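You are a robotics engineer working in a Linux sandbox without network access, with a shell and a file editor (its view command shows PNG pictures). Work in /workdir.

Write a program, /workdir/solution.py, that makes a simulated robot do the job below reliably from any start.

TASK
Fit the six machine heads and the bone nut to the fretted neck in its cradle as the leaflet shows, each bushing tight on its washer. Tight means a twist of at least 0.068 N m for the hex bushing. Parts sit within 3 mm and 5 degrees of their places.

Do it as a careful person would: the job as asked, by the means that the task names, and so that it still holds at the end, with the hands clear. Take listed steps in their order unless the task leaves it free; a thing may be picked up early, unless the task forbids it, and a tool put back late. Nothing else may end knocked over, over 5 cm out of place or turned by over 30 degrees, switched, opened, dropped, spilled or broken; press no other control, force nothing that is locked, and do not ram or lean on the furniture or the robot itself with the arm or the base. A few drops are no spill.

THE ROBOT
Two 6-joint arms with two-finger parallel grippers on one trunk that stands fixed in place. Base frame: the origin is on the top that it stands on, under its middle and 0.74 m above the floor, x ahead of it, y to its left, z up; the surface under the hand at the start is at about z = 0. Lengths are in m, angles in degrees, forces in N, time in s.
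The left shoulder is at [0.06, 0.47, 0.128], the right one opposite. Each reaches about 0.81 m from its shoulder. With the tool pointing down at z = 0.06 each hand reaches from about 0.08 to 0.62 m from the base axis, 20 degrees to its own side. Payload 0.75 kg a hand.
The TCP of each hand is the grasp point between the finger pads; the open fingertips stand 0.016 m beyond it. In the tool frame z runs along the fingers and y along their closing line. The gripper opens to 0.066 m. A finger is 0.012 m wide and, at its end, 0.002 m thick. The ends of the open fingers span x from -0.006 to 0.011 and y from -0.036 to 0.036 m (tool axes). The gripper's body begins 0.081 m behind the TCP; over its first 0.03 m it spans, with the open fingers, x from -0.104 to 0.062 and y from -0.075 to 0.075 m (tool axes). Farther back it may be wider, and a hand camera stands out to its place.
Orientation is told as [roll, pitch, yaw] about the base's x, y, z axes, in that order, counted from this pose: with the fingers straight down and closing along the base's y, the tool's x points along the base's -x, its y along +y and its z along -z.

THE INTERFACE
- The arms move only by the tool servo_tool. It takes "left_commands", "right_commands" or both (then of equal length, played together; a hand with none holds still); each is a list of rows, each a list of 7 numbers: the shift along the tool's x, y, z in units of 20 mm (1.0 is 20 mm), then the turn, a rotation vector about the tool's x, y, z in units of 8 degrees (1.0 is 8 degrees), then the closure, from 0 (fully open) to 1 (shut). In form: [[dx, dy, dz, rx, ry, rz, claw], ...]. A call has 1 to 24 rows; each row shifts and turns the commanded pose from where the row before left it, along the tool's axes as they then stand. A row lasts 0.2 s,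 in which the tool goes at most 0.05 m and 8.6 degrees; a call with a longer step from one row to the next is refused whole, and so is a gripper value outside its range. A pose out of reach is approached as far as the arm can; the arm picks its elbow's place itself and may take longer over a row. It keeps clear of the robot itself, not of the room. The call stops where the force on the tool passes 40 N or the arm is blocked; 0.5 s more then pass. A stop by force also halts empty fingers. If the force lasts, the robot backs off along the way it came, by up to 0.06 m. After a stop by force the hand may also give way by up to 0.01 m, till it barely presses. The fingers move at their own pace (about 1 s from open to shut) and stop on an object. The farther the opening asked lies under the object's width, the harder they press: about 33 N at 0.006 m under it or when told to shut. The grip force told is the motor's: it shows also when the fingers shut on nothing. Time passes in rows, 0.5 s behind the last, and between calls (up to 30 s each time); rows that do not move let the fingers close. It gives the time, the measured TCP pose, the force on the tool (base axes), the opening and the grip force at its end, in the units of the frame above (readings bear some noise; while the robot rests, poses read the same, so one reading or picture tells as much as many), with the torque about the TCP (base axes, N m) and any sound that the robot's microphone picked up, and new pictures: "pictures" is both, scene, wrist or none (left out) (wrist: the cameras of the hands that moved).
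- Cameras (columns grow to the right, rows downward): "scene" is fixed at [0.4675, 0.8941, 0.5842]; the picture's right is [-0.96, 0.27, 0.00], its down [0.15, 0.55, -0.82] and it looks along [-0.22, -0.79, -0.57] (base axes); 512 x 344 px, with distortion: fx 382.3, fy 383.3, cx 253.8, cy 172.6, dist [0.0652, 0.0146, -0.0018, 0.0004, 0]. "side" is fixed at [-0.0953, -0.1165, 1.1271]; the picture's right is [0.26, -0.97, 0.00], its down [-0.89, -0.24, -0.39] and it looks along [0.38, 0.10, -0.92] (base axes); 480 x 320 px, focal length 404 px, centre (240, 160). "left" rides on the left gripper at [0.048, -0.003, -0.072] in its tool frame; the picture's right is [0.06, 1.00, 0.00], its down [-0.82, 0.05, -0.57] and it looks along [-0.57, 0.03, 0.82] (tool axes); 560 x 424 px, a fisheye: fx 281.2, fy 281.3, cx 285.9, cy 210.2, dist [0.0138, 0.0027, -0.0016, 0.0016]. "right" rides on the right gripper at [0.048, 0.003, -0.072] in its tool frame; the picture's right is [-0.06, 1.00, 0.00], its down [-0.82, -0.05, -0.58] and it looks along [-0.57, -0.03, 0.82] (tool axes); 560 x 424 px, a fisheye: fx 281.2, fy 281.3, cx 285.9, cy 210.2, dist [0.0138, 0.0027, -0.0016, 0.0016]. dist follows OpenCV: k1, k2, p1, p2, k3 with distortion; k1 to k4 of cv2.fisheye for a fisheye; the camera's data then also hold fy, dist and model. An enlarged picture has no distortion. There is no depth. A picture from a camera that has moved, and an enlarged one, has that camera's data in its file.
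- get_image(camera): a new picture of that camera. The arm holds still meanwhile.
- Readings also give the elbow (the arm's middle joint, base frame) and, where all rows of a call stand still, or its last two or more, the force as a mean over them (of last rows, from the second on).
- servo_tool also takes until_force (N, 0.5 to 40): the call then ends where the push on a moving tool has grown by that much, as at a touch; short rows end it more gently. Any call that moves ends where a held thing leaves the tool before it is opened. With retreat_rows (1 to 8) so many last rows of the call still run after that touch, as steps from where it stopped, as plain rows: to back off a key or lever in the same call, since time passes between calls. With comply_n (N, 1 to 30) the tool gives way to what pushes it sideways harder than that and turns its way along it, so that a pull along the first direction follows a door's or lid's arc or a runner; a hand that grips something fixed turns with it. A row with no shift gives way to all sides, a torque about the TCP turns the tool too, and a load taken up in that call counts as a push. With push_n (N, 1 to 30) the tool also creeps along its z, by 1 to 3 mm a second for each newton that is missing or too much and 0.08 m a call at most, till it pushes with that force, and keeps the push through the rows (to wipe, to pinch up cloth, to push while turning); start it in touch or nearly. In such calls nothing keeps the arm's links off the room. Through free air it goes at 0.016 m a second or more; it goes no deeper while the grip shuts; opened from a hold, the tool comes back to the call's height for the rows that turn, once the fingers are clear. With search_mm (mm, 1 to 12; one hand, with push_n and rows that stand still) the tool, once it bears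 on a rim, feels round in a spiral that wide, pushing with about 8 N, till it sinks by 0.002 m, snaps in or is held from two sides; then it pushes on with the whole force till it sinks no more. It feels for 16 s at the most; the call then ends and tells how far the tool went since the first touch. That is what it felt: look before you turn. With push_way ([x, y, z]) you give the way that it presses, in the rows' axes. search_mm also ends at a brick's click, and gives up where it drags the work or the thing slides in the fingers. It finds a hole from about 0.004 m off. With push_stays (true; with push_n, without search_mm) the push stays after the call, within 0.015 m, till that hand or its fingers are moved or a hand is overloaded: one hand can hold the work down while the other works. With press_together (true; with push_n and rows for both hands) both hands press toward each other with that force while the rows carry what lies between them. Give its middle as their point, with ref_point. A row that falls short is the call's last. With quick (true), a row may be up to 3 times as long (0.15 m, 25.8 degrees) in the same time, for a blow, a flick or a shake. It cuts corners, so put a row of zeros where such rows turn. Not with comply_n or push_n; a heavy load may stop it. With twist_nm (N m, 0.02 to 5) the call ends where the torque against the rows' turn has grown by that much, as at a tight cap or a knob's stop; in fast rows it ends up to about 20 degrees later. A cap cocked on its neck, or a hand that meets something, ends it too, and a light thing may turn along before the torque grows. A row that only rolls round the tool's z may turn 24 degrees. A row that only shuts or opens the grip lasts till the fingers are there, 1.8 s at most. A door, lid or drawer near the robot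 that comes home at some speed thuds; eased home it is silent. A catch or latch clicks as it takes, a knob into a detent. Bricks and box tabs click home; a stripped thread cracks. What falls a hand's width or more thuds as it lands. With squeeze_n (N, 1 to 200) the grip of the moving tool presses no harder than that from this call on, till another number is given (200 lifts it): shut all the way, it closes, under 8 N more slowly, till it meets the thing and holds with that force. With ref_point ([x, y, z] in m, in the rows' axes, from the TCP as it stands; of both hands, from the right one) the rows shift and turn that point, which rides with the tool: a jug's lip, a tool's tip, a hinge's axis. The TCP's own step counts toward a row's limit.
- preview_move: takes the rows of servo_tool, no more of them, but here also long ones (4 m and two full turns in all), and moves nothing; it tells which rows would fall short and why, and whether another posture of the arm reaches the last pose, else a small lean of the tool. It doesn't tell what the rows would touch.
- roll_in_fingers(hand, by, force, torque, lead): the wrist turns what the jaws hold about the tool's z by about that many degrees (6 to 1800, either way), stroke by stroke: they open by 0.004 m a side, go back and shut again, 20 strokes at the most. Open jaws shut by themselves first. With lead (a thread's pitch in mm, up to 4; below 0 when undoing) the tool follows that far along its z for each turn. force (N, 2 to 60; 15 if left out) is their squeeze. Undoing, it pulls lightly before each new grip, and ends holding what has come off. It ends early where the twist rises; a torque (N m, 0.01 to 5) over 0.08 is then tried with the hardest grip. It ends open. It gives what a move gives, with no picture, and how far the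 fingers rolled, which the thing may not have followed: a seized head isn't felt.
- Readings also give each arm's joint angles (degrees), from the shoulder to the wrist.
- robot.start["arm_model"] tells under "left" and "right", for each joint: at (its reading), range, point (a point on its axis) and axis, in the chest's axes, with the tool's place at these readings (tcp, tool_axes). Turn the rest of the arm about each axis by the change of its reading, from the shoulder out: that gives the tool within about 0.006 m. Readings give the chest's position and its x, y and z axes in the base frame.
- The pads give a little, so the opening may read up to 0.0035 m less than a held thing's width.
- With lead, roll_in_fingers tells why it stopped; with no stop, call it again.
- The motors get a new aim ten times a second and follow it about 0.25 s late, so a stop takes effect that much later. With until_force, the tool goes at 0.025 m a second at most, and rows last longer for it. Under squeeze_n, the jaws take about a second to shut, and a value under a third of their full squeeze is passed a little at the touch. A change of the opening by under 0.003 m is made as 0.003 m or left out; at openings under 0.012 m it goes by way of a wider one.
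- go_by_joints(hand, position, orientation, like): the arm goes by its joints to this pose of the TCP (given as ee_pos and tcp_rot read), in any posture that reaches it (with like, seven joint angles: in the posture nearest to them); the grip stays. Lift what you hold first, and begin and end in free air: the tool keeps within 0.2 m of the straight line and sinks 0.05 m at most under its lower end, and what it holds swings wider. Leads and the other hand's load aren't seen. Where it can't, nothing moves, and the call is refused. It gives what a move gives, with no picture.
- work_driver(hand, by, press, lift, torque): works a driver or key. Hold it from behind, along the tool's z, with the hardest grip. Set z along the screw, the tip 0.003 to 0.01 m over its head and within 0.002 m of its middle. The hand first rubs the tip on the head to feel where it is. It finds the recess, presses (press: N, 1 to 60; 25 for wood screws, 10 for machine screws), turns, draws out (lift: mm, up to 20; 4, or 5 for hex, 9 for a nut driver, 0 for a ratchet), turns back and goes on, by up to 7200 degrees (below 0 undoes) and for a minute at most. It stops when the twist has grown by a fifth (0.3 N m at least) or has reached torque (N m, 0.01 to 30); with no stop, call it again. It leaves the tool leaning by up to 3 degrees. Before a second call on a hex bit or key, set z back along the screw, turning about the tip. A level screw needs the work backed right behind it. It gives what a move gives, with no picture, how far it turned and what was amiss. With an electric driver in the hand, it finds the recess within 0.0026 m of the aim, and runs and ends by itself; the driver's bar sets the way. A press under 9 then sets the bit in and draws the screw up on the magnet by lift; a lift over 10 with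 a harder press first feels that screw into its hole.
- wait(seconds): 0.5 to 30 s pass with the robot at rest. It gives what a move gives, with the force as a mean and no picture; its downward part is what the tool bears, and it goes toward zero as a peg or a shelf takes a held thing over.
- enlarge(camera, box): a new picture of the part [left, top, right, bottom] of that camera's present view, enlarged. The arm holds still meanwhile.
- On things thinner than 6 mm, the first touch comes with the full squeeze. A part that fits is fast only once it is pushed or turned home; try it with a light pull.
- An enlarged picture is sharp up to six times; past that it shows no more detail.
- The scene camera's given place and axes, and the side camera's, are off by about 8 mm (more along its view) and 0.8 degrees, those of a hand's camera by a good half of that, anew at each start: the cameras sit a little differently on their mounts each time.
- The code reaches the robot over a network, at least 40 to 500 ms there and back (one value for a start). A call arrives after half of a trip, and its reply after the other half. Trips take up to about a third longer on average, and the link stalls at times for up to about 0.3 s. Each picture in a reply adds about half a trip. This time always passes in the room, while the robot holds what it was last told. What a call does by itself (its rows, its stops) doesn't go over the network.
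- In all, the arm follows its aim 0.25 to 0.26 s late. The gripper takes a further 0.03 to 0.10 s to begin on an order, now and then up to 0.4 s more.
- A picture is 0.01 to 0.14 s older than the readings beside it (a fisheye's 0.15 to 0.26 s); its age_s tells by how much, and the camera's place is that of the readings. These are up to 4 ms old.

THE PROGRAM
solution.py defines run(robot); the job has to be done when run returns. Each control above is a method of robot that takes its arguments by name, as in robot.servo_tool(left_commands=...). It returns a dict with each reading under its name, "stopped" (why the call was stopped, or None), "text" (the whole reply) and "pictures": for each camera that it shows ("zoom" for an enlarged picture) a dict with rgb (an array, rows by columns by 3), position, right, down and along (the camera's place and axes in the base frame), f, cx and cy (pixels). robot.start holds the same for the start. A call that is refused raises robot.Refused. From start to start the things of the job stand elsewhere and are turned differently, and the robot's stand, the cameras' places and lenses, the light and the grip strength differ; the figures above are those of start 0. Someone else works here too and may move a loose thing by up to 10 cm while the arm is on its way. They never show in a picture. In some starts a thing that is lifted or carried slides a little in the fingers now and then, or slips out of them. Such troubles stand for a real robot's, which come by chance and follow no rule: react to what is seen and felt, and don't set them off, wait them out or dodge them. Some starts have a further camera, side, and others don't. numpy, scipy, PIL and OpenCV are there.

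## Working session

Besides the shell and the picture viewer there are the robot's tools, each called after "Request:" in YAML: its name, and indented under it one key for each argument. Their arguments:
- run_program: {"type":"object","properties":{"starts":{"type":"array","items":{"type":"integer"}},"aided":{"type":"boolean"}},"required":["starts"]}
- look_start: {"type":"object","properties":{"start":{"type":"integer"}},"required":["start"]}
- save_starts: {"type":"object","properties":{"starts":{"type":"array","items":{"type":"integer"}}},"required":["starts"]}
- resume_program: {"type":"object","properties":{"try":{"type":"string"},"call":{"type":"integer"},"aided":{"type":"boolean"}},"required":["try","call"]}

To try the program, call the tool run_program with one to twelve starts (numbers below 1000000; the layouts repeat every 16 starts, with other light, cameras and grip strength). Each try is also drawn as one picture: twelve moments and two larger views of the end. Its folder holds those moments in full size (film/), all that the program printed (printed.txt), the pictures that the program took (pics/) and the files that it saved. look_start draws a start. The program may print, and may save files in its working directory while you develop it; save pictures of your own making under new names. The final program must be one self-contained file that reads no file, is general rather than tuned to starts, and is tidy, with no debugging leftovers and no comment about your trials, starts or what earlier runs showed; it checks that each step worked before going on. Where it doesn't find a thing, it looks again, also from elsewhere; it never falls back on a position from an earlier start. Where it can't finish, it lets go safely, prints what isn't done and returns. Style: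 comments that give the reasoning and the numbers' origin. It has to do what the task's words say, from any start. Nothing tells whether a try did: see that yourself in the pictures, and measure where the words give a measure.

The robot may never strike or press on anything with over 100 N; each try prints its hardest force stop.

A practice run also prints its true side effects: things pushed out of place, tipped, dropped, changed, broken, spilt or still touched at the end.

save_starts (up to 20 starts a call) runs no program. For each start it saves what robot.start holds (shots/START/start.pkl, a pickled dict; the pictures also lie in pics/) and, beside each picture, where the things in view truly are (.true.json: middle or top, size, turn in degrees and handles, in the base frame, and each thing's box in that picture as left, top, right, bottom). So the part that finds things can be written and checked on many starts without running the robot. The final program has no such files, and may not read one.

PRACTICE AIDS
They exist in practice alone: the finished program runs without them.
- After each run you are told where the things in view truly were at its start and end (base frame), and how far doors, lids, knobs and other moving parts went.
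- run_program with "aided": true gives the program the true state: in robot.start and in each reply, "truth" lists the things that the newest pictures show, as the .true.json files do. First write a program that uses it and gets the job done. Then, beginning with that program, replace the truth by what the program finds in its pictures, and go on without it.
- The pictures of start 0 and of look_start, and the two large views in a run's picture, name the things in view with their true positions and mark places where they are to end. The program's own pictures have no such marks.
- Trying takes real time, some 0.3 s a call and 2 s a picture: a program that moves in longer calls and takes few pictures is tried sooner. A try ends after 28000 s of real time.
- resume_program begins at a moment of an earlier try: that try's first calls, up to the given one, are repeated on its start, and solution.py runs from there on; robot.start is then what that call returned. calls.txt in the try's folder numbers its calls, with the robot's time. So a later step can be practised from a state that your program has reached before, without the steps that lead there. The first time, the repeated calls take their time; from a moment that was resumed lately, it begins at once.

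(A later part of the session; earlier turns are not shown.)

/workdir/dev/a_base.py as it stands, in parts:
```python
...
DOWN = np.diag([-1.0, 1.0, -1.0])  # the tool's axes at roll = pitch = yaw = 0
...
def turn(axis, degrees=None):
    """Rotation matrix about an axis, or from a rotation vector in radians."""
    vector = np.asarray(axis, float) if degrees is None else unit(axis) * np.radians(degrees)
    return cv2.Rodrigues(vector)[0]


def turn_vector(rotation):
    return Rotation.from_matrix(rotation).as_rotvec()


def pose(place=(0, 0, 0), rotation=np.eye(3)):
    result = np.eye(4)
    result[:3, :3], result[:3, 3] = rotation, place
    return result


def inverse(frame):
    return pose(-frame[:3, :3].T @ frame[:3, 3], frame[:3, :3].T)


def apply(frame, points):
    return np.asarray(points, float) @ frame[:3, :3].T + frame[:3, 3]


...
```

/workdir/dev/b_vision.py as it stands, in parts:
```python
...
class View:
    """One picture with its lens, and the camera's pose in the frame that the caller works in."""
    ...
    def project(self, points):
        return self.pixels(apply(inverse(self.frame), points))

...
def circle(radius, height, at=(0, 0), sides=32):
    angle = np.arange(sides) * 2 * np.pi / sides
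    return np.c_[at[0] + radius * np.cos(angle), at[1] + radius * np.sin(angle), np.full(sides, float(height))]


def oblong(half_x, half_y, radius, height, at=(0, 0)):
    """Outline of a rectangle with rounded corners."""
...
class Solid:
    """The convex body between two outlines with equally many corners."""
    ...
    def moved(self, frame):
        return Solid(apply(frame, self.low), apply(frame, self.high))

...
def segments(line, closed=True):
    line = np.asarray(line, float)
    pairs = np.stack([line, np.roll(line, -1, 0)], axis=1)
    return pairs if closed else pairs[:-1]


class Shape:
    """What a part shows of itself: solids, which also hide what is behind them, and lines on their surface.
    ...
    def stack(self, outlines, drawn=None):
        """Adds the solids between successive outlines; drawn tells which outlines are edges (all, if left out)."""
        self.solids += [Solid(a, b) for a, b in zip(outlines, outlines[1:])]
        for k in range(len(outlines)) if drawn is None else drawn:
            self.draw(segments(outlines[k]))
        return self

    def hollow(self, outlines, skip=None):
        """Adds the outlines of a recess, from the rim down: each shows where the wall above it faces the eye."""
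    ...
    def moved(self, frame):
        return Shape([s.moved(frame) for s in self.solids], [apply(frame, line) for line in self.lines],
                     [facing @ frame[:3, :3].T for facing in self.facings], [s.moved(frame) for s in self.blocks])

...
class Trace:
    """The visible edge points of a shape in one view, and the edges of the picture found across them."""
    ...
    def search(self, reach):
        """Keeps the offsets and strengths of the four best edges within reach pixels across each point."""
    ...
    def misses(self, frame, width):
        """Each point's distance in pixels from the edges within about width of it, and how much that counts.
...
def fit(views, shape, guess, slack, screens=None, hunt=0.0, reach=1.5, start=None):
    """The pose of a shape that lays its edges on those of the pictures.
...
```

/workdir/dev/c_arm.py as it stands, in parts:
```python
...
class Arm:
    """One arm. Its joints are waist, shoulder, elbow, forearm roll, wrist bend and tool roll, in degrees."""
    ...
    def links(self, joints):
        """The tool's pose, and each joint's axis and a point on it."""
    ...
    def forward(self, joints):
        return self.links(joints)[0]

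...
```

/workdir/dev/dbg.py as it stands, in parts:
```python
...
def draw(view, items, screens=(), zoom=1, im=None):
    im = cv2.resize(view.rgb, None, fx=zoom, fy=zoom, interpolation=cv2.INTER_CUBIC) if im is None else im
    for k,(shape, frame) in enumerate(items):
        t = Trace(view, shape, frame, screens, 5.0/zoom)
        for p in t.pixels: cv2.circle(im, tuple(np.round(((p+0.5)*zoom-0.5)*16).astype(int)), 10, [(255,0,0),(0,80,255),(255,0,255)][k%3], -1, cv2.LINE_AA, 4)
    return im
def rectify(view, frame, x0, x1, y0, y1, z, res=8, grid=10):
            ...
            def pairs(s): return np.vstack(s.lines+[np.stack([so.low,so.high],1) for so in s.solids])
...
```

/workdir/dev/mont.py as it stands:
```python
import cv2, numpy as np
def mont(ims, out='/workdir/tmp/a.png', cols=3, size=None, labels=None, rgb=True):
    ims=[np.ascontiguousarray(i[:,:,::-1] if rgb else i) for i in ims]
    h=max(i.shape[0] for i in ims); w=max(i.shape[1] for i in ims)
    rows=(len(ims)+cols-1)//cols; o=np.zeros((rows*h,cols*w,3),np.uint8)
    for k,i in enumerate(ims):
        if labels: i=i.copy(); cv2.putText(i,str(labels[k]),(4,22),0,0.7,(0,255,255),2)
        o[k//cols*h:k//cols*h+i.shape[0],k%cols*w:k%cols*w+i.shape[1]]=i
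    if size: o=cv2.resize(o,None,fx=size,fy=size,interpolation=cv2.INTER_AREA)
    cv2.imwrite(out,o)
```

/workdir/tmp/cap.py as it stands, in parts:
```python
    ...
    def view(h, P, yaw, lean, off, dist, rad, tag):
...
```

View /workdir/tmp/b.png

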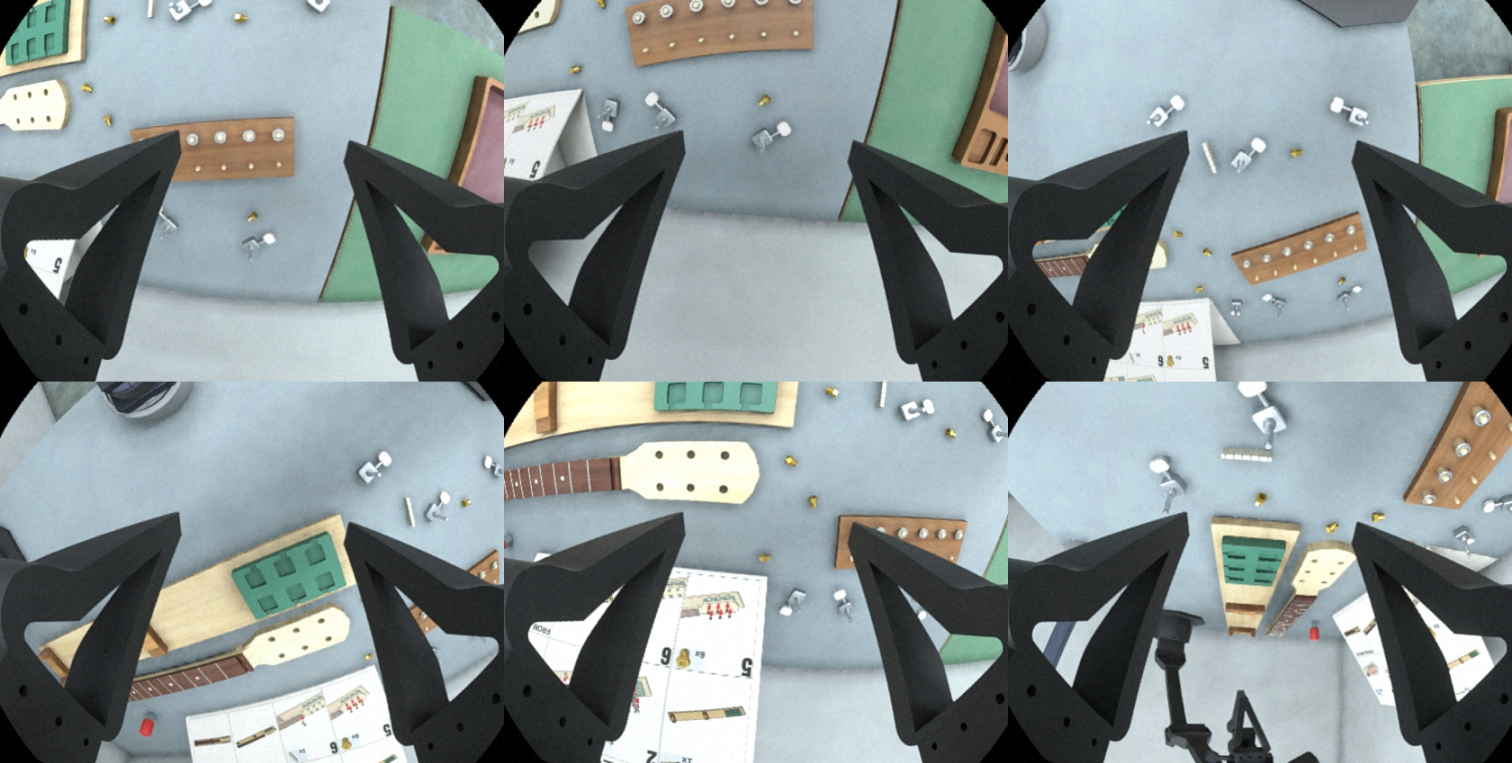

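```bash
cd /workdir; cat > dev/d_parts.py <<'E'


# ---------------------------------------------------------------- the shapes, as measured in close-up pictures

TIP = 16.0  # the fingertips stand this far beyond the TCP
PAD = 2.5  # and their middle this far along the tool's x
POSTS = [np.array([x, y, 0.0]) for y in (-40, 0, 40) for x in (-20, 20)]  # about the middle of the nest and of the holes


def finger_solids(opening, length):
    """The last mm of the fingers: 10.4 by 1.9 mm at the tip, wider and thicker farther up."""
    def outline(side, up):
        half, inner, outer = 5.2 + 0.232 * up, opening / 2 + 0.06 + 0.074 * up, opening / 2 + 1.88 + 0.387 * up
        return [[PAD + x * half, side * y, TIP - up] for x, y in ((-1, inner), (1, inner), (1, outer), (-1, outer))]
    return [Solid(outline(side, 0), outline(side, length)) for side in (-1, 1)]


def finger_shape(opening):
    solids = finger_solids(opening, 30)
    return Shape(solids).draw([segments(solid.low) for solid in solids])


def head_shape():
    """Origin under the post; the button points along x."""
    shape = Shape().stack([oblong(11, 10, 3.2, 0), oblong(11, 10, 3.2, 9.75), oblong(9.8, 8.8, 2, 11)])
    post = [(4.7, 11), (4.7, 14.3), (3, 16.5), (3, 32.9), (2.25, 35), (3, 37), (3, 38.6), (2, 40)]
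    shape.stack([circle(radius, height) for radius, height in post], drawn=[0, 7])
    shape.stack([oblong(7, 9, 5.2, 2.9, (30, -4)), oblong(7, 9, 5.2, 7, (30, -4)), oblong(6, 8, 4.2, 8, (30, -4))])
    stem = [circle(1.75, x, (-4, 5), 16)[:, [2, 0, 1]] for x in (11, 23)]
    return shape.stack(stem, drawn=[])


def bushing_shape():
    """Origin under the hex, which is 10 mm across its flats; the thread points along -z."""
    shape = Shape().stack([circle(5.77, 0, sides=6), circle(5.77, 4.5, sides=6)])
    shape.stack([circle(3.45, -8.45), circle(3.75, -8.15), circle(3.75, 0)], drawn=[0])
    return shape.draw(segments(circle(3.3, 4.55)))


def washer_shape():
    """Origin in the middle of its underside."""
    return Shape().draw([segments(circle(radius, height)) for radius, height in ((7.5, 0.1), (6.6, 1.5), (4.95, 1.5))])


def nest_shape():
    """Origin in the middle of the nest's top, y toward the near end of the cradle."""
    shape = Shape().draw(segments(oblong(39, 66.1, 3.3, 0)))
    foot = segments(oblong(39, 66.1, 3.3, -13))
    shape.draw(foot, np.cross(foot[:, 1] - foot[:, 0], Z))
    for x, y, _ in POSTS:
        side = np.sign(x)
        groove = y - 4 * side

        def in_groove(pairs):
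            return (np.abs(pairs[:, :, 1].mean(1) - groove) < 5) & (side * pairs[:, :, 0].mean(1) > 28)
        shape.hollow([oblong(11.7, 10.75, 2.7, height, (x, y)) for height in (-0.3, -5.4)], in_groove)
        shape.draw([[[31.7 * side, groove + d, -0.4], [39 * side, groove + d, -0.4]] for d in (-3.73, 3.73)])
    return shape.draw(segments([[-51.7, -200, -13.2], [-51.7, 86.8, -13.2], [51.7, 86.8, -13.2], [51.7, -200, -13.2]], False))
E
cat > tmp/cal.py <<'E'
exec(open('/workdir/dev/dbg.py').read())
from scipy.optimize import least_squares
class Rb: pass
NEST=nest_shape(); OUT={}
for s in (2,3,5,6):
    L,M,P=pickle.load(open(f'runs/007_start{s}/log.pkl','rb'))
    for h in ('left','right'):
        e=[e for e in L if e['tag']=='fingers' and e['h']==h][0]
        v=View(e['pic']); v.frame=inverse(e['read'])@v.told; told=v.frame.copy()
        f=fit([v],finger_shape(e['opening']),pose(),(5,5,5,.5,.5,.5),hunt=9,reach=4)
        eye=inverse(f.frame)@v.frame
        print(s,h,'fingers %.2f'%f.share,eye[:3,3],np.degrees(turn_vector(f.frame[:3,:3])))
        obs=[]
        for e in [e for e in L if e['tag']=='nest' and e['h']==h]:
            v=View(e['pic'],e['read']@eye); sc=[x.moved(e['read']) for x in finger_solids(e['opening'],70)]
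            G=pose(P,turn(Z,0)) if not obs else pose(obs[0][3][:3,3],obs[0][3][:3,:3])
            f=fit([v],NEST,G,(10,10,10,3,3,3),[sc],hunt=22,reach=4); f=fit([v],NEST,f.frame,(10,10,10,3,3,3),[sc],reach=1.5)
            print('   %.2f'%f.share,f.frame[:3,3],np.degrees(turn_vector(f.frame[:3,:3])),e['q'])
            if f.share>0.7: obs.append((e['q'],inverse(v.frame)@f.frame,f.spread,f.frame))
        OUT[s,h]=(eye,told,obs)
pickle.dump(OUT,open('tmp/cal.pkl','wb'))
E
python3 tmp/cal.py
```

```text
2 left fingers 0.89 [ 46.12  -5.24 -71.49] [0.03 1.29 0.02]
   0.91 [303.03  54.75  26.83] [ 2.26 -0.81 -2.1 ] [-60.79  25.05  71.84  -0.07  84.41 -60.78]
   0.95 [301.42  52.66  26.64] [ 0.72 -0.52 -2.51] [-60.49  22.09  74.65   0.41  82.87  -0.94]
   0.95 [298.3   52.5   26.37] [ 0.6   0.   -2.19] [-59.84  22.21  72.72  -0.1   84.19  69.97]
   0.94 [301.47  56.84  27.  ] [ 3.09 -0.28 -2.09] [ -61.03   24.25   71.23    0.46   84.33 -120.68]
   0.84 [297.48  49.91  25.14] [ 1.48 -1.21 -2.36] [-60.36  -3.75 124.02   0.12  34.33  -0.25]
   0.80 [305.57  51.16  34.12] [ 2.55 -2.22 -1.38] [ -81.67   27.8    80.16   25.25   79.04 -108.07]
   0.95 [300.06  52.7   26.45] [ 1.75 -0.52 -2.72] [-50.41  29.03  68.1  -23.56  91.37 -69.17]
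   0.83 [294.8   54.25  28.5 ] [ 0.41  0.83 -2.85] [-40.14  32.99  70.53 -23.37  86.11 113.7 ]
   0.89 [296.05  49.92  26.29] [ 1.05 -0.63 -2.31] [-61.48 -16.3  118.78   0.43  76.62  -1.48]
   0.93 [300.53  49.76  26.59] [ 0.8  -0.73 -2.5 ] [-60.22  20.85  86.94   0.11  71.02  -0.06]
2 right fingers 0.88 [ 53.25   1.16 -76.66] [0.17 1.3  0.01]
   0.95 [309.04  53.86  26.65] [-0.86 -5.08  3.07] [ 69.89  51.48  24.55  -0.94 103.85  69.36]
   0.94 [304.81  52.11  24.75] [-0.69 -4.8   4.15] [66.56 40.25 46.48 -0.1  93.28  6.65]
   0.94 [296.33  56.02  27.3 ] [-1.08 -4.93  5.67] [68.2  17.79 92.8  -3.95 50.01 10.18]
   0.94 [300.73  46.09  16.04] [-1.61 -4.26  3.91] [ 56.12  39.31  51.7    9.39  85.78 -74.26]
   0.78 [303.99  61.18  35.76] [-1.15 -5.82  4.72] [ 81.22  39.7   56.86 -20.15  81.02  83.45]
   0.92 [300.3   58.43  32.23] [-0.86 -5.01  4.86] [ 69.81  -1.28 101.51  -1.34  68.73  10.41]
3 left fingers 0.87 [ 43.86   0.99 -70.18] [-0.39  1.08 -0.36]
   0.93 [303.83  44.48  25.14] [ 0.21 -3.32  1.89] [-61.62  26.58  69.93   0.1   84.92 -61.32]
   0.93 [302.24  41.58  24.67] [-1.47 -1.68  1.76] [-60.54  24.19  71.    -0.4   84.51  -0.7 ]
   0.91 [298.56  43.21  24.45] [-0.19 -0.79  1.91] [-60.15  25.06  69.22  -0.09  85.37  69.96]
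   0.94 [304.12  47.33  24.52] [ 1.63 -2.95  2.04] [ -60.98   25.79   68.14    0.03   85.63 -120.78]
   0.90 [297.82  43.05  30.15] [-1.68 -0.8   0.64] [-61.4   -2.28 122.2    0.94  34.39  -1.68]
   0.77 [300.26  42.45  30.75] [-1.19 -3.6   0.58] [ -81.6    29.05   77.06   25.03   79.94 -107.02]
   0.95 [303.43  48.77  21.92] [ 1.8  -2.82  2.46] [-50.51  30.42  66.09 -23.9   92.21 -69.97]
   0.82 [298.27  45.6   22.48] [1.96 0.3  1.56] [-40.65  34.51  68.38 -24.02  86.42 112.4 ]
   0.88 [308.55  45.53  33.27] [-1.13 -1.62  1.63] [-61.21 -14.85 117.33   0.01  76.63  -0.81]
   0.92 [300.49  43.49  25.49] [-1.43 -1.65  1.46] [-60.77  22.66  83.86   0.02  72.18  -0.68]
3 right fingers 0.89 [ 51.7    7.06 -75.09] [-0.02  0.82  0.25]
   0.93 [308.53  43.78  28.96] [-1.56 -4.4  -1.54] [69.3  47.87 33.95  0.2  99.33 68.72]
   0.90 [307.77  45.19  25.54] [-1.14 -3.64 -0.92] [66.26 39.93 50.33 -0.08 91.66  6.45]
   0.94 [300.88  48.65  27.11] [-0.94 -2.72  0.72] [67.72 15.3  96.38 -3.4  48.22  9.42]
   0.93 [302.53  42.54  17.98] [-2.87 -2.16 -0.77] [ 55.07  37.83  53.31  10.24  85.3  -75.27]
   0.78 [306.66  50.24  38.01] [-0.08 -5.22 -0.33] [ 80.98  37.41  60.83 -20.44  79.34  83.84]
   0.91 [312.28  44.32  30.05] [-1.03 -3.16 -0.12] [ 68.79  -2.59 103.57  -1.2   68.47   9.08]
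5 left fingers 0.92 [ 40.85  -5.86 -65.99] [0.15 1.11 0.28]
   0.94 [305.22  54.53  25.37] [ 2.2  -2.14 -4.02] [-60.98  25.84  70.5   -0.09  84.52 -60.67]
   0.96 [303.63  52.35  24.88] [ 0.77 -1.13 -4.06] [-60.44  24.22  71.54   0.2   84.24  -0.67]
   0.97 [299.59  52.88  24.92] [ 0.68 -0.35 -3.95] [-59.91  24.65  69.89  -0.31  85.14  70.21]
   0.96 [303.74  57.87  25.44] [ 3.68 -1.09 -3.95] [ -61.04   25.65   69.08    0.09   85.91 -120.65]
   0.87 [296.79  49.61  23.75] [ 1.89 -2.31 -4.13] [-60.86  -2.86 123.55   0.85  34.42  -1.3 ]
   0.81 [307.04  48.51  33.13] [ 3.66 -2.49 -3.54] [ -81.49   28.49   79.4    25.04   79.11 -107.12]
   0.97 [303.7   52.93  24.03] [ 2.11 -1.96 -4.21] [-50.58  30.49  66.09 -23.53  92.29 -69.82]
   0.87 [294.92  56.36  26.77] [ 0.13  0.54 -4.42] [-40.57  34.51  68.05 -23.67  86.75 112.59]
   0.90 [292.21  46.57  25.42] [ 1.03 -1.05 -4.16] [-60.53 -15.27 117.38   0.    77.09  -0.33]
   0.95 [301.26  50.98  25.11] [ 0.98 -1.1  -4.31] [-60.75  23.41  83.47   0.01  72.42  -0.76]
5 right fingers 0.85 [ 44.34   3.71 -64.38] [ 0.7   1.44 -0.41]
   0.93 [302.81  46.85  33.02] [ 0.29 -2.04 -0.3 ] [ 69.07  48.36  32.05  -0.22 100.15  68.83]
   0.95 [301.27  48.96  30.81] [ 1.13 -1.04  0.04] [65.56 40.43 47.15 -0.15 92.93  5.95]
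   0.94 [297.89  50.14  32.43] [ 1.03 -0.76  0.98] [67.28 16.03 94.81 -3.73 49.1   9.28]
   0.94 [296.79  46.94  28.71] [-0.28  0.26  0.23] [ 55.3   39.82  50.57   9.76  86.59 -74.7 ]
   0.79 [301.84  49.67  37.33] [ 0.73 -2.61  0.27] [ 80.79  38.06  58.83 -20.58  80.72  83.22]
   0.92 [301.66  49.72  35.23] [ 0.92 -0.79  0.49] [ 69.03  -2.37 103.31  -1.68  68.28   9.78]
6 left fingers 0.88 [ 47.42  -2.04 -68.18] [-0.32  1.26 -0.17]
   0.94 [243.01  57.05  26.79] [0.32 3.39 1.11] [-68.67  18.14  80.93   0.51  80.84 -68.75]
   0.93 [241.22  54.47  26.7 ] [-1.    3.77  1.08] [-67.43  17.44  82.31   0.11  80.16  -7.55]
   0.96 [237.41  55.16  26.54] [-0.75  4.9   1.07] [-67.03  17.5   81.18   0.09  80.92  62.96]
   0.94 [241.75  59.45  27.14] [1.57 3.38 1.11] [ -67.9    18.77   79.77    0.08   81.53 -128.01]
   0.87 [253.44  62.12  21.73] [0.31 2.91 2.67] [-71.94  -7.98 128.91   9.62  33.43 -18.95]
   0.94 [242.51  52.89  30.3 ] [-0.54  4.49  0.57] [-66.66  38.35  52.37  -2.88 114.02  -6.85]
   0.82 [250.22  68.47  21.84] [2.42 2.53 2.77] [ -89.5    26.9    81.41   24.54   81.81 -115.07]
   0.96 [244.05  51.15  33.61] [-0.36  3.07  0.64] [-56.25  21.04  80.6  -24.8   85.01 -72.39]
   0.79 [246.43  47.44  41.86] [-1.92  4.89  1.02] [-45.37  23.4   87.03 -25.01  77.98 111.91]
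   0.96 [233.99  53.04  27.91] [ 0.21  3.98 -0.96] [-67.31  26.74  41.49  -0.2  112.46  -7.08]
   0.89 [239.7   57.65  20.59] [-0.18  4.01  1.04] [-73.55 -21.54 123.43   0.22  77.24 -13.8 ]
   0.93 [246.52  56.85  26.13] [-0.41  3.85  1.85] [-68.9   16.97  95.63   0.03  67.2   -8.92]
6 right fingers 0.91 [ 53.25   5.3  -74.88] [0.14 1.39 0.8 ]
   0.93 [244.14  50.85  24.78] [ 1.68 -0.24 -2.71] [76.21 43.11 42.95 -0.51 94.74 75.87]
   0.93 [244.89  52.82  25.37] [ 2.09  0.17 -2.82] [72.74 35.99 56.66 -0.01 89.11 13.04]
   0.94 [245.    50.22  28.7 ] [ 2.28  0.93 -2.79] [76.32 13.12 98.82 -7.98 48.37 20.73]
   0.90 [245.41  54.64  27.25] [ 1.41  0.66 -3.29] [ 62.    32.13  64.34   9.6   79.79 -69.3 ]
   0.79 [242.73  49.71  22.95] [ 2.21 -0.32 -2.16] [ 88.13  37.11  59.55 -21.05  82.87  90.55]
   0.92 [247.94  50.59  31.77] [ 2.03  0.75 -2.78] [ 80.29  -4.34 105.8   -3.86  68.28  21.48]
```

```bash
cd /workdir; cat > tmp/cal2.py <<'E'
exec(open('/workdir/dev/dbg.py').read())
from scipy.optimize import least_squares
class Rb: pass
OUT=pickle.load(open('tmp/cal.pkl','rb'))
def run(model,verbose=False):
  tot=[]
  for s in (2,3,5,6):
    r=Rb(); r.start=pickle.load(open(f'shots/{s}/start.pkl','rb'))
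    A={h:Arm(r,h) for h in ('left','right')}
    n=30
    def cam(h,q,p):
        a=A[h]; T,ax,pt=a.links(q); dq=p[:6].copy()
        if 'sag' in model:
            el,wr=pt[2],pt[3]; hand=wr+100*T[:3,2]
            M=[(0.8,(a.shoulder+el)/2,1),(0.9,(el+wr)/2,2),(1.0,hand,5)]
            tau=np.array([sum(m*np.cross(c-pt[j],[0,0,-9.81e-3])@ax[j] for m,c,k in M if j<=k) for j in range(6)])
            dq+=p[12:18]*tau
        if 'gain' in model: dq+=p[18:24]*(q-np.array([-60 if h=='left' else 65,25,70,0,85,0]))/100
        T=a.forward(q+dq)
        if 'base' in model: T=pose(p[24:27]+a.shoulder,turn(np.radians(p[27:30])))@pose(-a.shoulder)@T
        return T@pose([0,0,16])@pose(p[6:9],turn(np.radians(p[9:12])))@pose([0,0,-16])@OUT[s,h][0]
    sd=np.r_[[4]*6,[2]*3,[1.5]*3,[1]*6,[3]*6,[5]*3,[1]*3]
    def res(x,raw=False):
        N=pose(x[:3],turn(Z,x[3])); o=[]
        for k,h in enumerate(A):
            p=x[4+n*k:][:n]
            for q,rel,sp,_ in OUT[s,h][2]:
                E=cam(h,q,p)@rel; o.append(np.r_[E[:3,3]-N[:3,3],np.degrees(turn_vector(E[:3,:3]@N[:3,:3].T))])
        if raw: return np.array(o)
        return np.r_[(np.array(o)/[.4,.4,.4,.15,.15,.1]).ravel(),x[4:]/np.r_[sd,sd],(x[2]-27)/0.5]
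    x=np.r_[OUT[s,'left'][2][0][3][:3,3],0,np.zeros(2*n)]
    x=least_squares(res,x).x; o=res(x,True); tot.append(o)
    if verbose:
        print(s,x[:4]); 
        for k in (0,1): p=x[4+n*k:][:n]; print('  off',p[:6],'eye',p[6:12],'\n    sag',p[12:18],'gain',p[18:24],'base',p[24:])
        if s==6: print(o)
  print(model,np.vstack(tot).std(0))
run([]); run(['sag'],True); run(['gain']); run(['base']); run(['sag','gain']); run(['sag','gain','base'])
E
python3 tmp/cal2.py
```

```text
[] [0.44 0.38 0.52 0.23 0.25 0.1 ]
2 [300.13  47.28  26.94  -0.48]
  off [ 0.17 -0.53  1.62 -0.96 -1.73 -1.28] eye [ 0.69  0.42  0.74  0.23  1.01 -0.18] 
    sag [-0.    0.01 -0.24  0.62 -0.1  -0.  ] gain [-0. -0. -0.  0. -0. -0.] base [-0. -0. -0.  0.  0.  0.]
  off [-2.04 -0.29  2.88  4.61  0.76  2.3 ] eye [ 0.55 -0.51 -0.62  0.09  0.64  0.32] 
    sag [-0.   -0.02 -0.61  0.41 -0.5   0.  ] gain [0. 0. 0. 0. 0. 0.] base [0. 0. 0. 0. 0. 0.]
3 [297.19  46.99  27.49   0.24]
  off [ 0.78 -0.23  0.89 -1.63  1.15  2.21] eye [ 0.54 -0.01  1.19 -0.58  1.44  0.31] 
    sag [ 0.   -0.   -0.3   0.08 -0.03  0.  ] gain [ 0.  0.  0. -0. -0. -0.] base [ 0. -0. -0. -0.  0.  0.]
  off [-1.28 -0.82  3.48  4.23 -0.29 -2.22] eye [ 1.01 -0.55  0.88  0.34  0.69 -0.31] 
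    sag [-0.    0.   -0.63  0.75 -0.77  0.  ] gain [0. 0. 0. 0. 0. 0.] base [0. 0. 0. 0. 0. 0.]
5 [301.99  44.97  27.19  -0.26]
  off [ 0.34 -0.12  0.42 -1.43 -1.25 -2.87] eye [ 0.56  0.22  1.14  0.13  1.5  -0.4 ] 
    sag [-0.   -0.   -0.17  0.05 -0.11 -0.  ] gain [-0.  0.  0. -0. -0. -0.] base [ 0.  0. -0. -0. -0.  0.]
  off [-0.99  0.    2.74  1.42 -0.39 -0.63] eye [ 1.06  0.13  1.13  0.85  1.05 -0.09] 
    sag [-0.   -0.   -0.52  0.55 -0.19  0.  ] gain [0. 0. 0. 0. 0. 0.] base [0. 0. 0. 0. 0. 0.]
6 [247.83  44.    27.06  -1.05]
  off [-2.38  0.97 -0.62  3.88 -1.9  -0.8 ] eye [ 0.64  0.29  1.14 -0.17  1.06 -0.11] 
    sag [ 0.   -0.06 -0.02 -0.05  0.05 -0.  ] gain [ 0. -0. -0. -0. -0. -0.] base [ 0.  0. -0.  0. -0.  0.]
  off [-0.36  0.35  0.7  -0.7   1.64 -1.93] eye [ 0.51  0.53 -0.16  0.17  0.58 -0.27] 
    sag [-0.   -0.05 -0.23  0.29 -0.58  0.  ] gain [0. 0. 0. 0. 0. 0.] base [0. 0. 0. 0. 0. 0.]
[[ 0.19 -0.15  0.09 -0.15  0.14 -0.  ]
 [ 0.2  -0.32 -0.36 -0.55 -0.15 -0.04]
 [-0.2  -0.32 -0.63 -0.58 -0.22  0.01]
 [-0.14  0.12 -0.    0.15 -0.26  0.03]
 [-0.53  0.34  0.55  0.28  0.09 -0.06]
 [ 0.19  0.16 -0.04  0.1   0.12  0.04]
 [ 0.62 -0.1   0.39 -0.11  0.05  0.27]
 [-0.46  0.2  -0.1   0.28 -0.11  0.02]
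 [ 0.83 -0.08  0.29  0.07 -0.08 -0.05]
 [-0.11 -0.04 -0.16  0.58  0.2   0.06]
 [-0.38  0.36 -0.    0.08  0.27 -0.21]
 [-0.22 -0.08  0.03 -0.12  0.18 -0.09]
 [ 0.22  0.05  0.42  0.08  0.02  0.08]
 [-0.37  0.18 -0.09  0.07  0.1   0.08]
 [ 0.11  0.14  0.09  0.   -0.   -0.06]
 [ 0.02  0.05  0.11 -0.07 -0.18 -0.12]
 [ 0.02 -0.28 -0.72  0.06 -0.37 -0.02]
 [ 0.01 -0.23  0.18 -0.2   0.08  0.05]]
['sag'] [0.37 0.35 0.41 0.23 0.23 0.1 ]
['gain'] [0.36 0.3  0.42 0.23 0.22 0.09]
['base'] [0.36 0.34 0.38 0.23 0.22 0.1 ]
['sag', 'gain'] [0.34 0.3  0.35 0.23 0.22 0.09]
['sag', 'gain', 'base'] [0.29 0.27 0.23 0.22 0.21 0.09]
```

```bash
cd /workdir
cat >> tmp/cal2.py <<'E'
E
python3 - <<'E'
s=open('/workdir/tmp/cal2.py').read()
s=s.replace("    if verbose:\n","    for k,h in enumerate(A):\n        p=x[4+n*k:][:n]; L=pickle.load(open(f'runs/007_start{s}/log.pkl','rb'))[0]\n        CAL[s,h]=(pose([0,0,16])@pose(p[6:9],turn(np.radians(p[9:12])))@pose([0,0,-16])@OUT[s,h][0],{i:cam(h,e['q'],p) for i,e in enumerate(L) if e['h']==h},pose(x[:3],turn(Z,x[3])))\n    if verbose:\n")
s=s[:s.index("run([]);")].replace("def run(","CAL={}\ndef run(")+"run(['sag']); pickle.dump(CAL,open('tmp/cal3.pkl','wb'))\n"
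open('/workdir/tmp/cal2.py','w').write(s)
E
python3 tmp/cal2.py
cat > tmp/geo6.py <<'E'
exec(open('/workdir/dev/dbg.py').read())
CAL=pickle.load(open('tmp/cal3.pkl','rb'))
def fingers(g,w=66):
    s=Shape()
    for d in (-1,1):
        ring=lambda t:np.array([[g['x0']-g['k0']*t,d*(w/2+g['e']+g['i']*t),16-t],[g['x1']+g['k1']*t,d*(w/2+g['e']+g['i']*t),16-t],[g['x1']+g['k2']*t,d*(w/2+g['th']+g['m']*t),16-t],[g['x0']-g['k0']*t,d*(w/2+g['th']+g['m']*t),16-t]])
        s.stack([ring(0),ring(30)],[0])
    return s
ims=[]
for (s,h),(eye,_,_) in CAL.items():
    L=pickle.load(open(f'runs/007_start{s}/log.pkl','rb'))[0]
    e=[e for e in L if e['tag']=='fingers' and e['h']==h][0]
    v=View(e['pic'],eye); t=inverse(e['read'])@v.told
    print(s,h,np.degrees(turn_vector(eye[:3,:3]@t[:3,:3].T)),t[:3,3], 'told-vs-read sd',np.std([(inverse(e['read'])@View(e['pic']).told)[:3,3] for e in L if e['h']==h],0))
    if len(ims)<4:
        v2=v; im=np.clip((v.rgb/255.)**0.5*300,0,255).astype(np.uint8); ims.append(draw(v,[(finger_shape(e['opening']),pose())],im=im)[100:480])
mont(ims,cols=2,size=1.3)
E
python3 tmp/geo6.py
```

```text
['sag'] [0.37 0.35 0.41 0.23 0.23 0.1 ]
2 left [ 0.2  -0.28 -0.21] [ 47.51  -2.87 -71.85] told-vs-read sd [0.2  0.21 0.16]
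2 right [-0.08 -0.66  0.31] [ 47.79   2.41 -72.21] told-vs-read sd [0.09 0.28 0.15]
3 left [-0.19  0.36  0.67] [ 47.37  -2.98 -71.45] told-vs-read sd [0.22 0.14 0.14]
3 right [ 0.35 -0.13 -0.56] [ 47.51   2.64 -72.33] told-vs-read sd [0.24 0.14 0.11]
5 left [-0.02  0.39 -0.68] [ 47.22  -2.93 -71.33] told-vs-read sd [0.27 0.18 0.18]
5 right [ 0.15 -0.39  0.32] [ 47.81   2.61 -72.34] told-vs-read sd [0.23 0.24 0.14]
6 left [ 0.15 -0.2   0.06] [ 47.22  -2.93 -71.31] told-vs-read sd [0.3  0.2  0.26]
6 right [ 0.03 -0.81 -1.08] [ 48.32   1.84 -75.79] told-vs-read sd [0.38 0.48 1.17]
```

View /workdir/tmp/a.png

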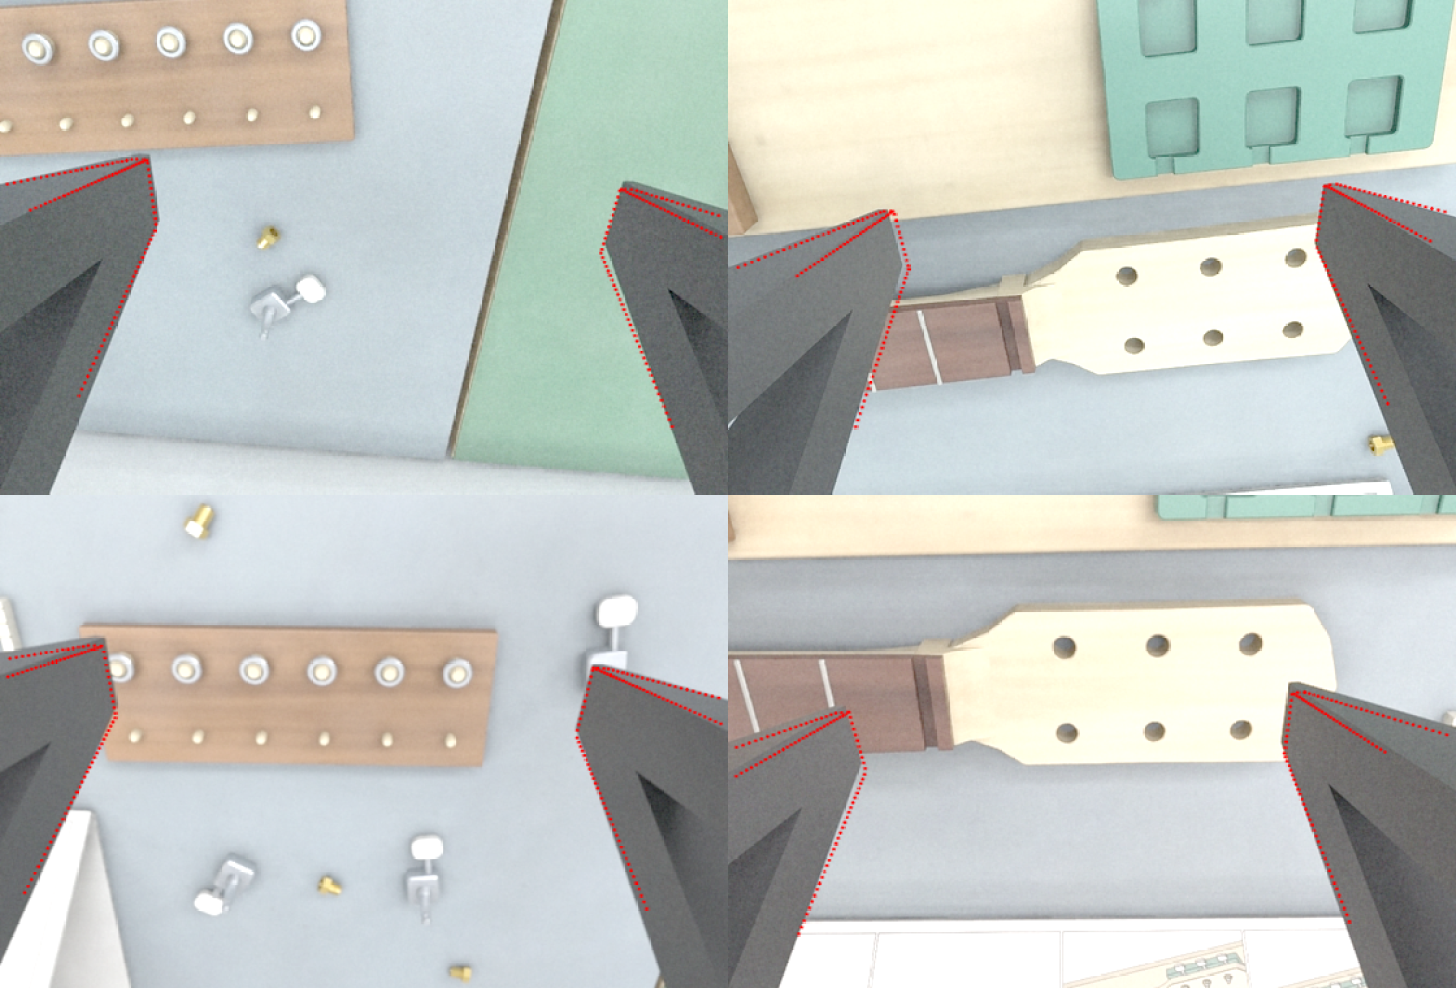

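```bash
cd /workdir; cat > tmp/geo6.py <<'E'
exec(open('/workdir/dev/dbg.py').read())
from scipy.optimize import least_squares
CAL=pickle.load(open('tmp/cal3.pkl','rb'))
def fingers(g,w=66):
    s=Shape()
    for d in (-1,1):
        ring=lambda t:np.array([[g['x0']-g['k0']*t,d*(w/2+g['e0']+g['i0']*t),16-t],[g['x1']+g['k1']*t,d*(w/2+g['e']+g['i']*t),16-t],[g['x1']+g['k1']*t,d*(w/2+g['th']+g['m']*t),16-t],[g['x0']-g['k0']*t,d*(w/2+g['th']+g['m']*t),16-t]])
        s.stack([ring(0),ring(30)],[0])
    return s
g=dict(x0=-2.3,x1=8.1,k0=.23,k1=.23,e0=0,e=0,i0=.074,i=.074,th=1.88,m=.387)
V=[];W=[];K=[]
for k,((s,h),(eye,_,_)) in enumerate(CAL.items()):
    L=pickle.load(open(f'runs/007_start{s}/log.pkl','rb'))[0]
    e=[e for e in L if e['tag']=='fingers' and e['h']==h][0]
    V.append(View(e['pic'],eye)); W.append(e['opening']); K.append(k)
L=pickle.load(open('runs/006_start0/log.pkl','rb'))
def tool(r,h): return pose(1000*np.array(r[h+'_ee_pos']),Rotation.from_euler('xyz',r[h+'_tcp_rot'],degrees=True).as_matrix()@DOWN)
for i in (1,3,5):
    v=View(L[i]['pic']); v.frame=inverse(pose([2.4,-2.17,-1.5]))@inverse(tool(L[i]['read'],'left'))@v.told; V.append(v); W.append(1000*L[i]['read']['left_grip_width']); K.append(8)
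print(W)
n=len(g); x=np.r_[list(g.values()),np.zeros(54)]
sd=np.r_[np.tile([.3,.3,.8,.15,.15,.15],8),5,5,5,.5,.5,.5]
G=lambda x:dict(zip(g,x[:n])); P=lambda x,k:pose([0,0,16])@pose(x[n+6*k:][:3],turn(np.radians(x[n+6*k+3:][:3])))@pose([0,0,-16])
pairs=lambda s:np.vstack(s.lines+[np.stack([so.low,so.high],1) for so in s.solids])
for w in (6,5,4,3,2,1.5,1.2,1.2):
    T=[]
    for v,wd,k in zip(V,W,K):
        sh=fingers(G(x),wd); t=Trace(v,sh,P(x,k),[],5); t.search(max(6,3*w)); m,wt=t.misses(P(x,k),w)
        pa=pairs(sh); d=pa[:,1]-pa[:,0]; u=np.clip(np.einsum('nmk,mk->nm',t.points[:,None]-pa[None,:,0],d)/((d*d).sum(1)+1e-12),0,1)
        idx=np.argmin(np.linalg.norm(pa[None,:,0]+u[...,None]*d[None]-t.points[:,None],axis=2),1); u=u[np.arange(len(idx)),idx][:,None]
        T.append((t,m,np.sqrt(wt),idx,u,wd,k))
    def res(x):
        o=[]
        for t,m,wt,idx,u,wd,k in T:
            pa=pairs(fingers(G(x),wd)); p=t.view.project(apply(P(x,k),pa[idx,0]*(1-u)+pa[idx,1]*u))
            o.append(wt*(np.sum((p-t.pixels)*t.normal,1)+m)/1.5)
        return np.r_[np.concatenate(o),x[n:]/sd]
    r=least_squares(res,x,max_nfev=4); x=r.x
print({k:round(float(v),3) for k,v in G(x).items()},np.sqrt(np.mean(r.fun**2))*1.5); print(x[n:].reshape(-1,6)); print([round(float(np.mean(t[2]**2)/.8),2) for t in T])
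ims=[draw(V[i],[(fingers(G(x),W[i]),P(x,K[i]))],im=np.clip((V[i].rgb/255.)**0.5*300,0,255).astype(np.uint8)) for i in (0,9,10)]
mont(ims,cols=3,size=0.9)
E
python3 tmp/geo6.py
```

```text
[65.9, 65.9, 66.0, 66.0, 65.9, 65.9, 66.0, 66.0, 66.0, 32.9, 13.0]
{'x0': -1.248, 'x1': 8.738, 'k0': 0.361, 'k1': 0.19, 'e0': -0.147, 'e': -0.1, 'i0': 0.102, 'i': 0.109, 'th': 1.369, 'm': 0.476} 0.48323313421302105
[[-0.02  0.4   0.03  0.15  0.03 -0.23]
 [-0.05 -0.59 -1.41 -0.14 -0.03  0.16]
 [-0.24  0.1   0.42 -0.09  0.12  0.48]
 [ 0.38 -0.53  0.06  0.08 -0.13 -0.3 ]
 [-0.27  0.23  0.46  0.21  0.09 -0.34]
 [ 0.34  0.02  0.41  0.14 -0.07 -0.39]
 [-0.09  0.35  0.43  0.06  0.01  0.01]
 [-0.06  0.53 -0.98  0.05 -0.05 -0.23]
 [ 0.01  0.19 -0.46 -0.69  0.17  0.48]]
[0.99, 0.97, 0.97, 0.98, 0.99, 0.99, 0.99, 0.98, 0.98, 0.95, 0.9]
```

View /workdir/tmp/a.png

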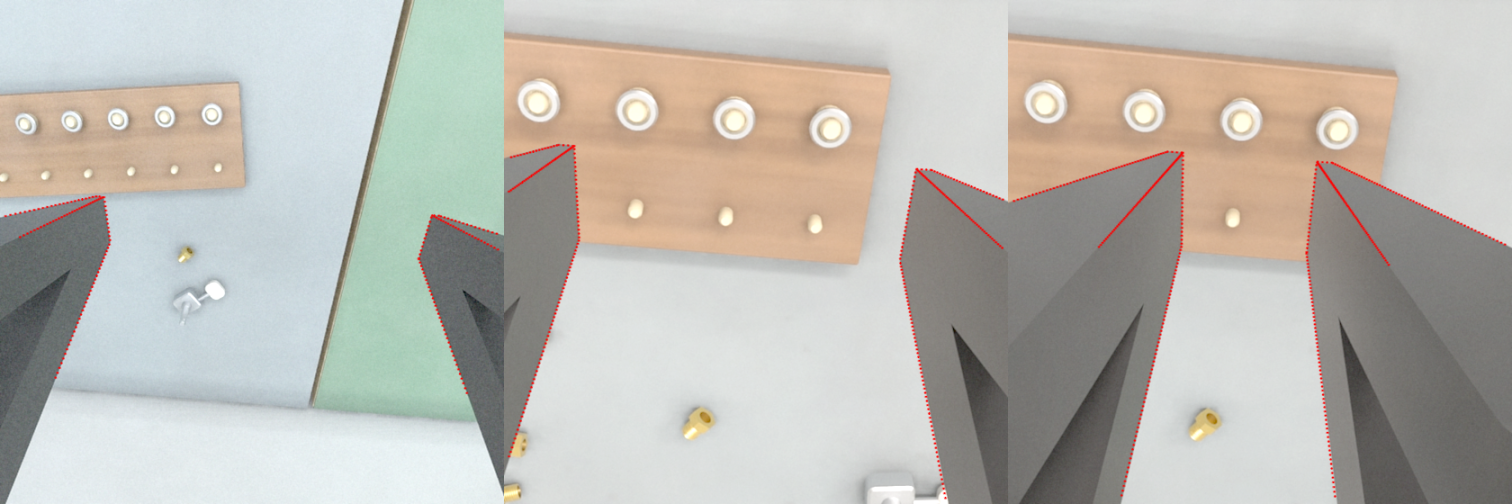

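```bash
cd /workdir; python3 - <<'E'
s=open('dev/d_parts.py').read()
s=s.replace("PAD = 2.5 ","PAD = 3.75 ")
a=s.index('    """The last mm of the fingers'); b=s.index("    return [Solid(outline(side, 0)")
s=s[:a]+'''    """The last mm of the fingers: 10 by 1.5 mm at the tip, wider and thicker farther up."""
    def outline(side, up):
        xs = (PAD - 5 - 0.361 * min(up, 45), PAD + 5 + 0.19 * up)
        ys = (side * (opening / 2 - 0.12 + 0.106 * up), side * (opening / 2 + 1.37 + 0.476 * up))
        return [[xs[i], ys[k], TIP - up] for i, k in ((0, 0), (1, 0), (1, 1), (0, 1))]
'''+s[b:]
s=s.replace("0.361 * min(up, 45)","0.361 * up")
open('dev/d_parts.py','w').write(s)
E
python3 tmp/cal.py | grep fingers; python3 tmp/cal2.py
cat > tmp/a.py <<'E'
exec(open('/workdir/dev/dbg.py').read())
CAL=pickle.load(open('tmp/cal3.pkl','rb'))
ims=[]
for s in (2,3,5,6):
    L=pickle.load(open(f'runs/007_start{s}/log.pkl','rb'))[0]
    for i in (3,6):
        v=View(L[i]['pic'],CAL[s,'left'][1][i]); ims.append(rectify(v,pose(),400,900,-250,650,0,res=0.75,grid=50))
mont(ims,cols=4)
E
python3 tmp/a.py
```

```text
2 left fingers 0.99 [ 45.33  -5.05 -71.78] [-0.05  0.27 -0.04]
2 right fingers 0.96 [ 52.49   1.86 -76.83] [-0.11  0.39 -0.17]
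3 left fingers 0.97 [ 42.94  -0.64 -70.46] [ 0.38 -0.05  0.03]
3 right fingers 0.97 [ 50.78   7.9  -75.24] [-0.42 -0.19  0.09]
5 left fingers 0.99 [ 39.9   -5.94 -66.37] [ 0.2  -0.13  0.29]
5 right fingers 0.97 [ 43.43   5.14 -64.69] [-0.01  0.26 -0.77]
6 left fingers 0.98 [ 46.6   -2.82 -68.55] [0.05 0.16 0.04]
6 right fingers 0.98 [ 52.53   6.07 -74.94] [-0.21  0.51  0.63]
['sag'] [0.36 0.35 0.4  0.23 0.23 0.1 ]
```

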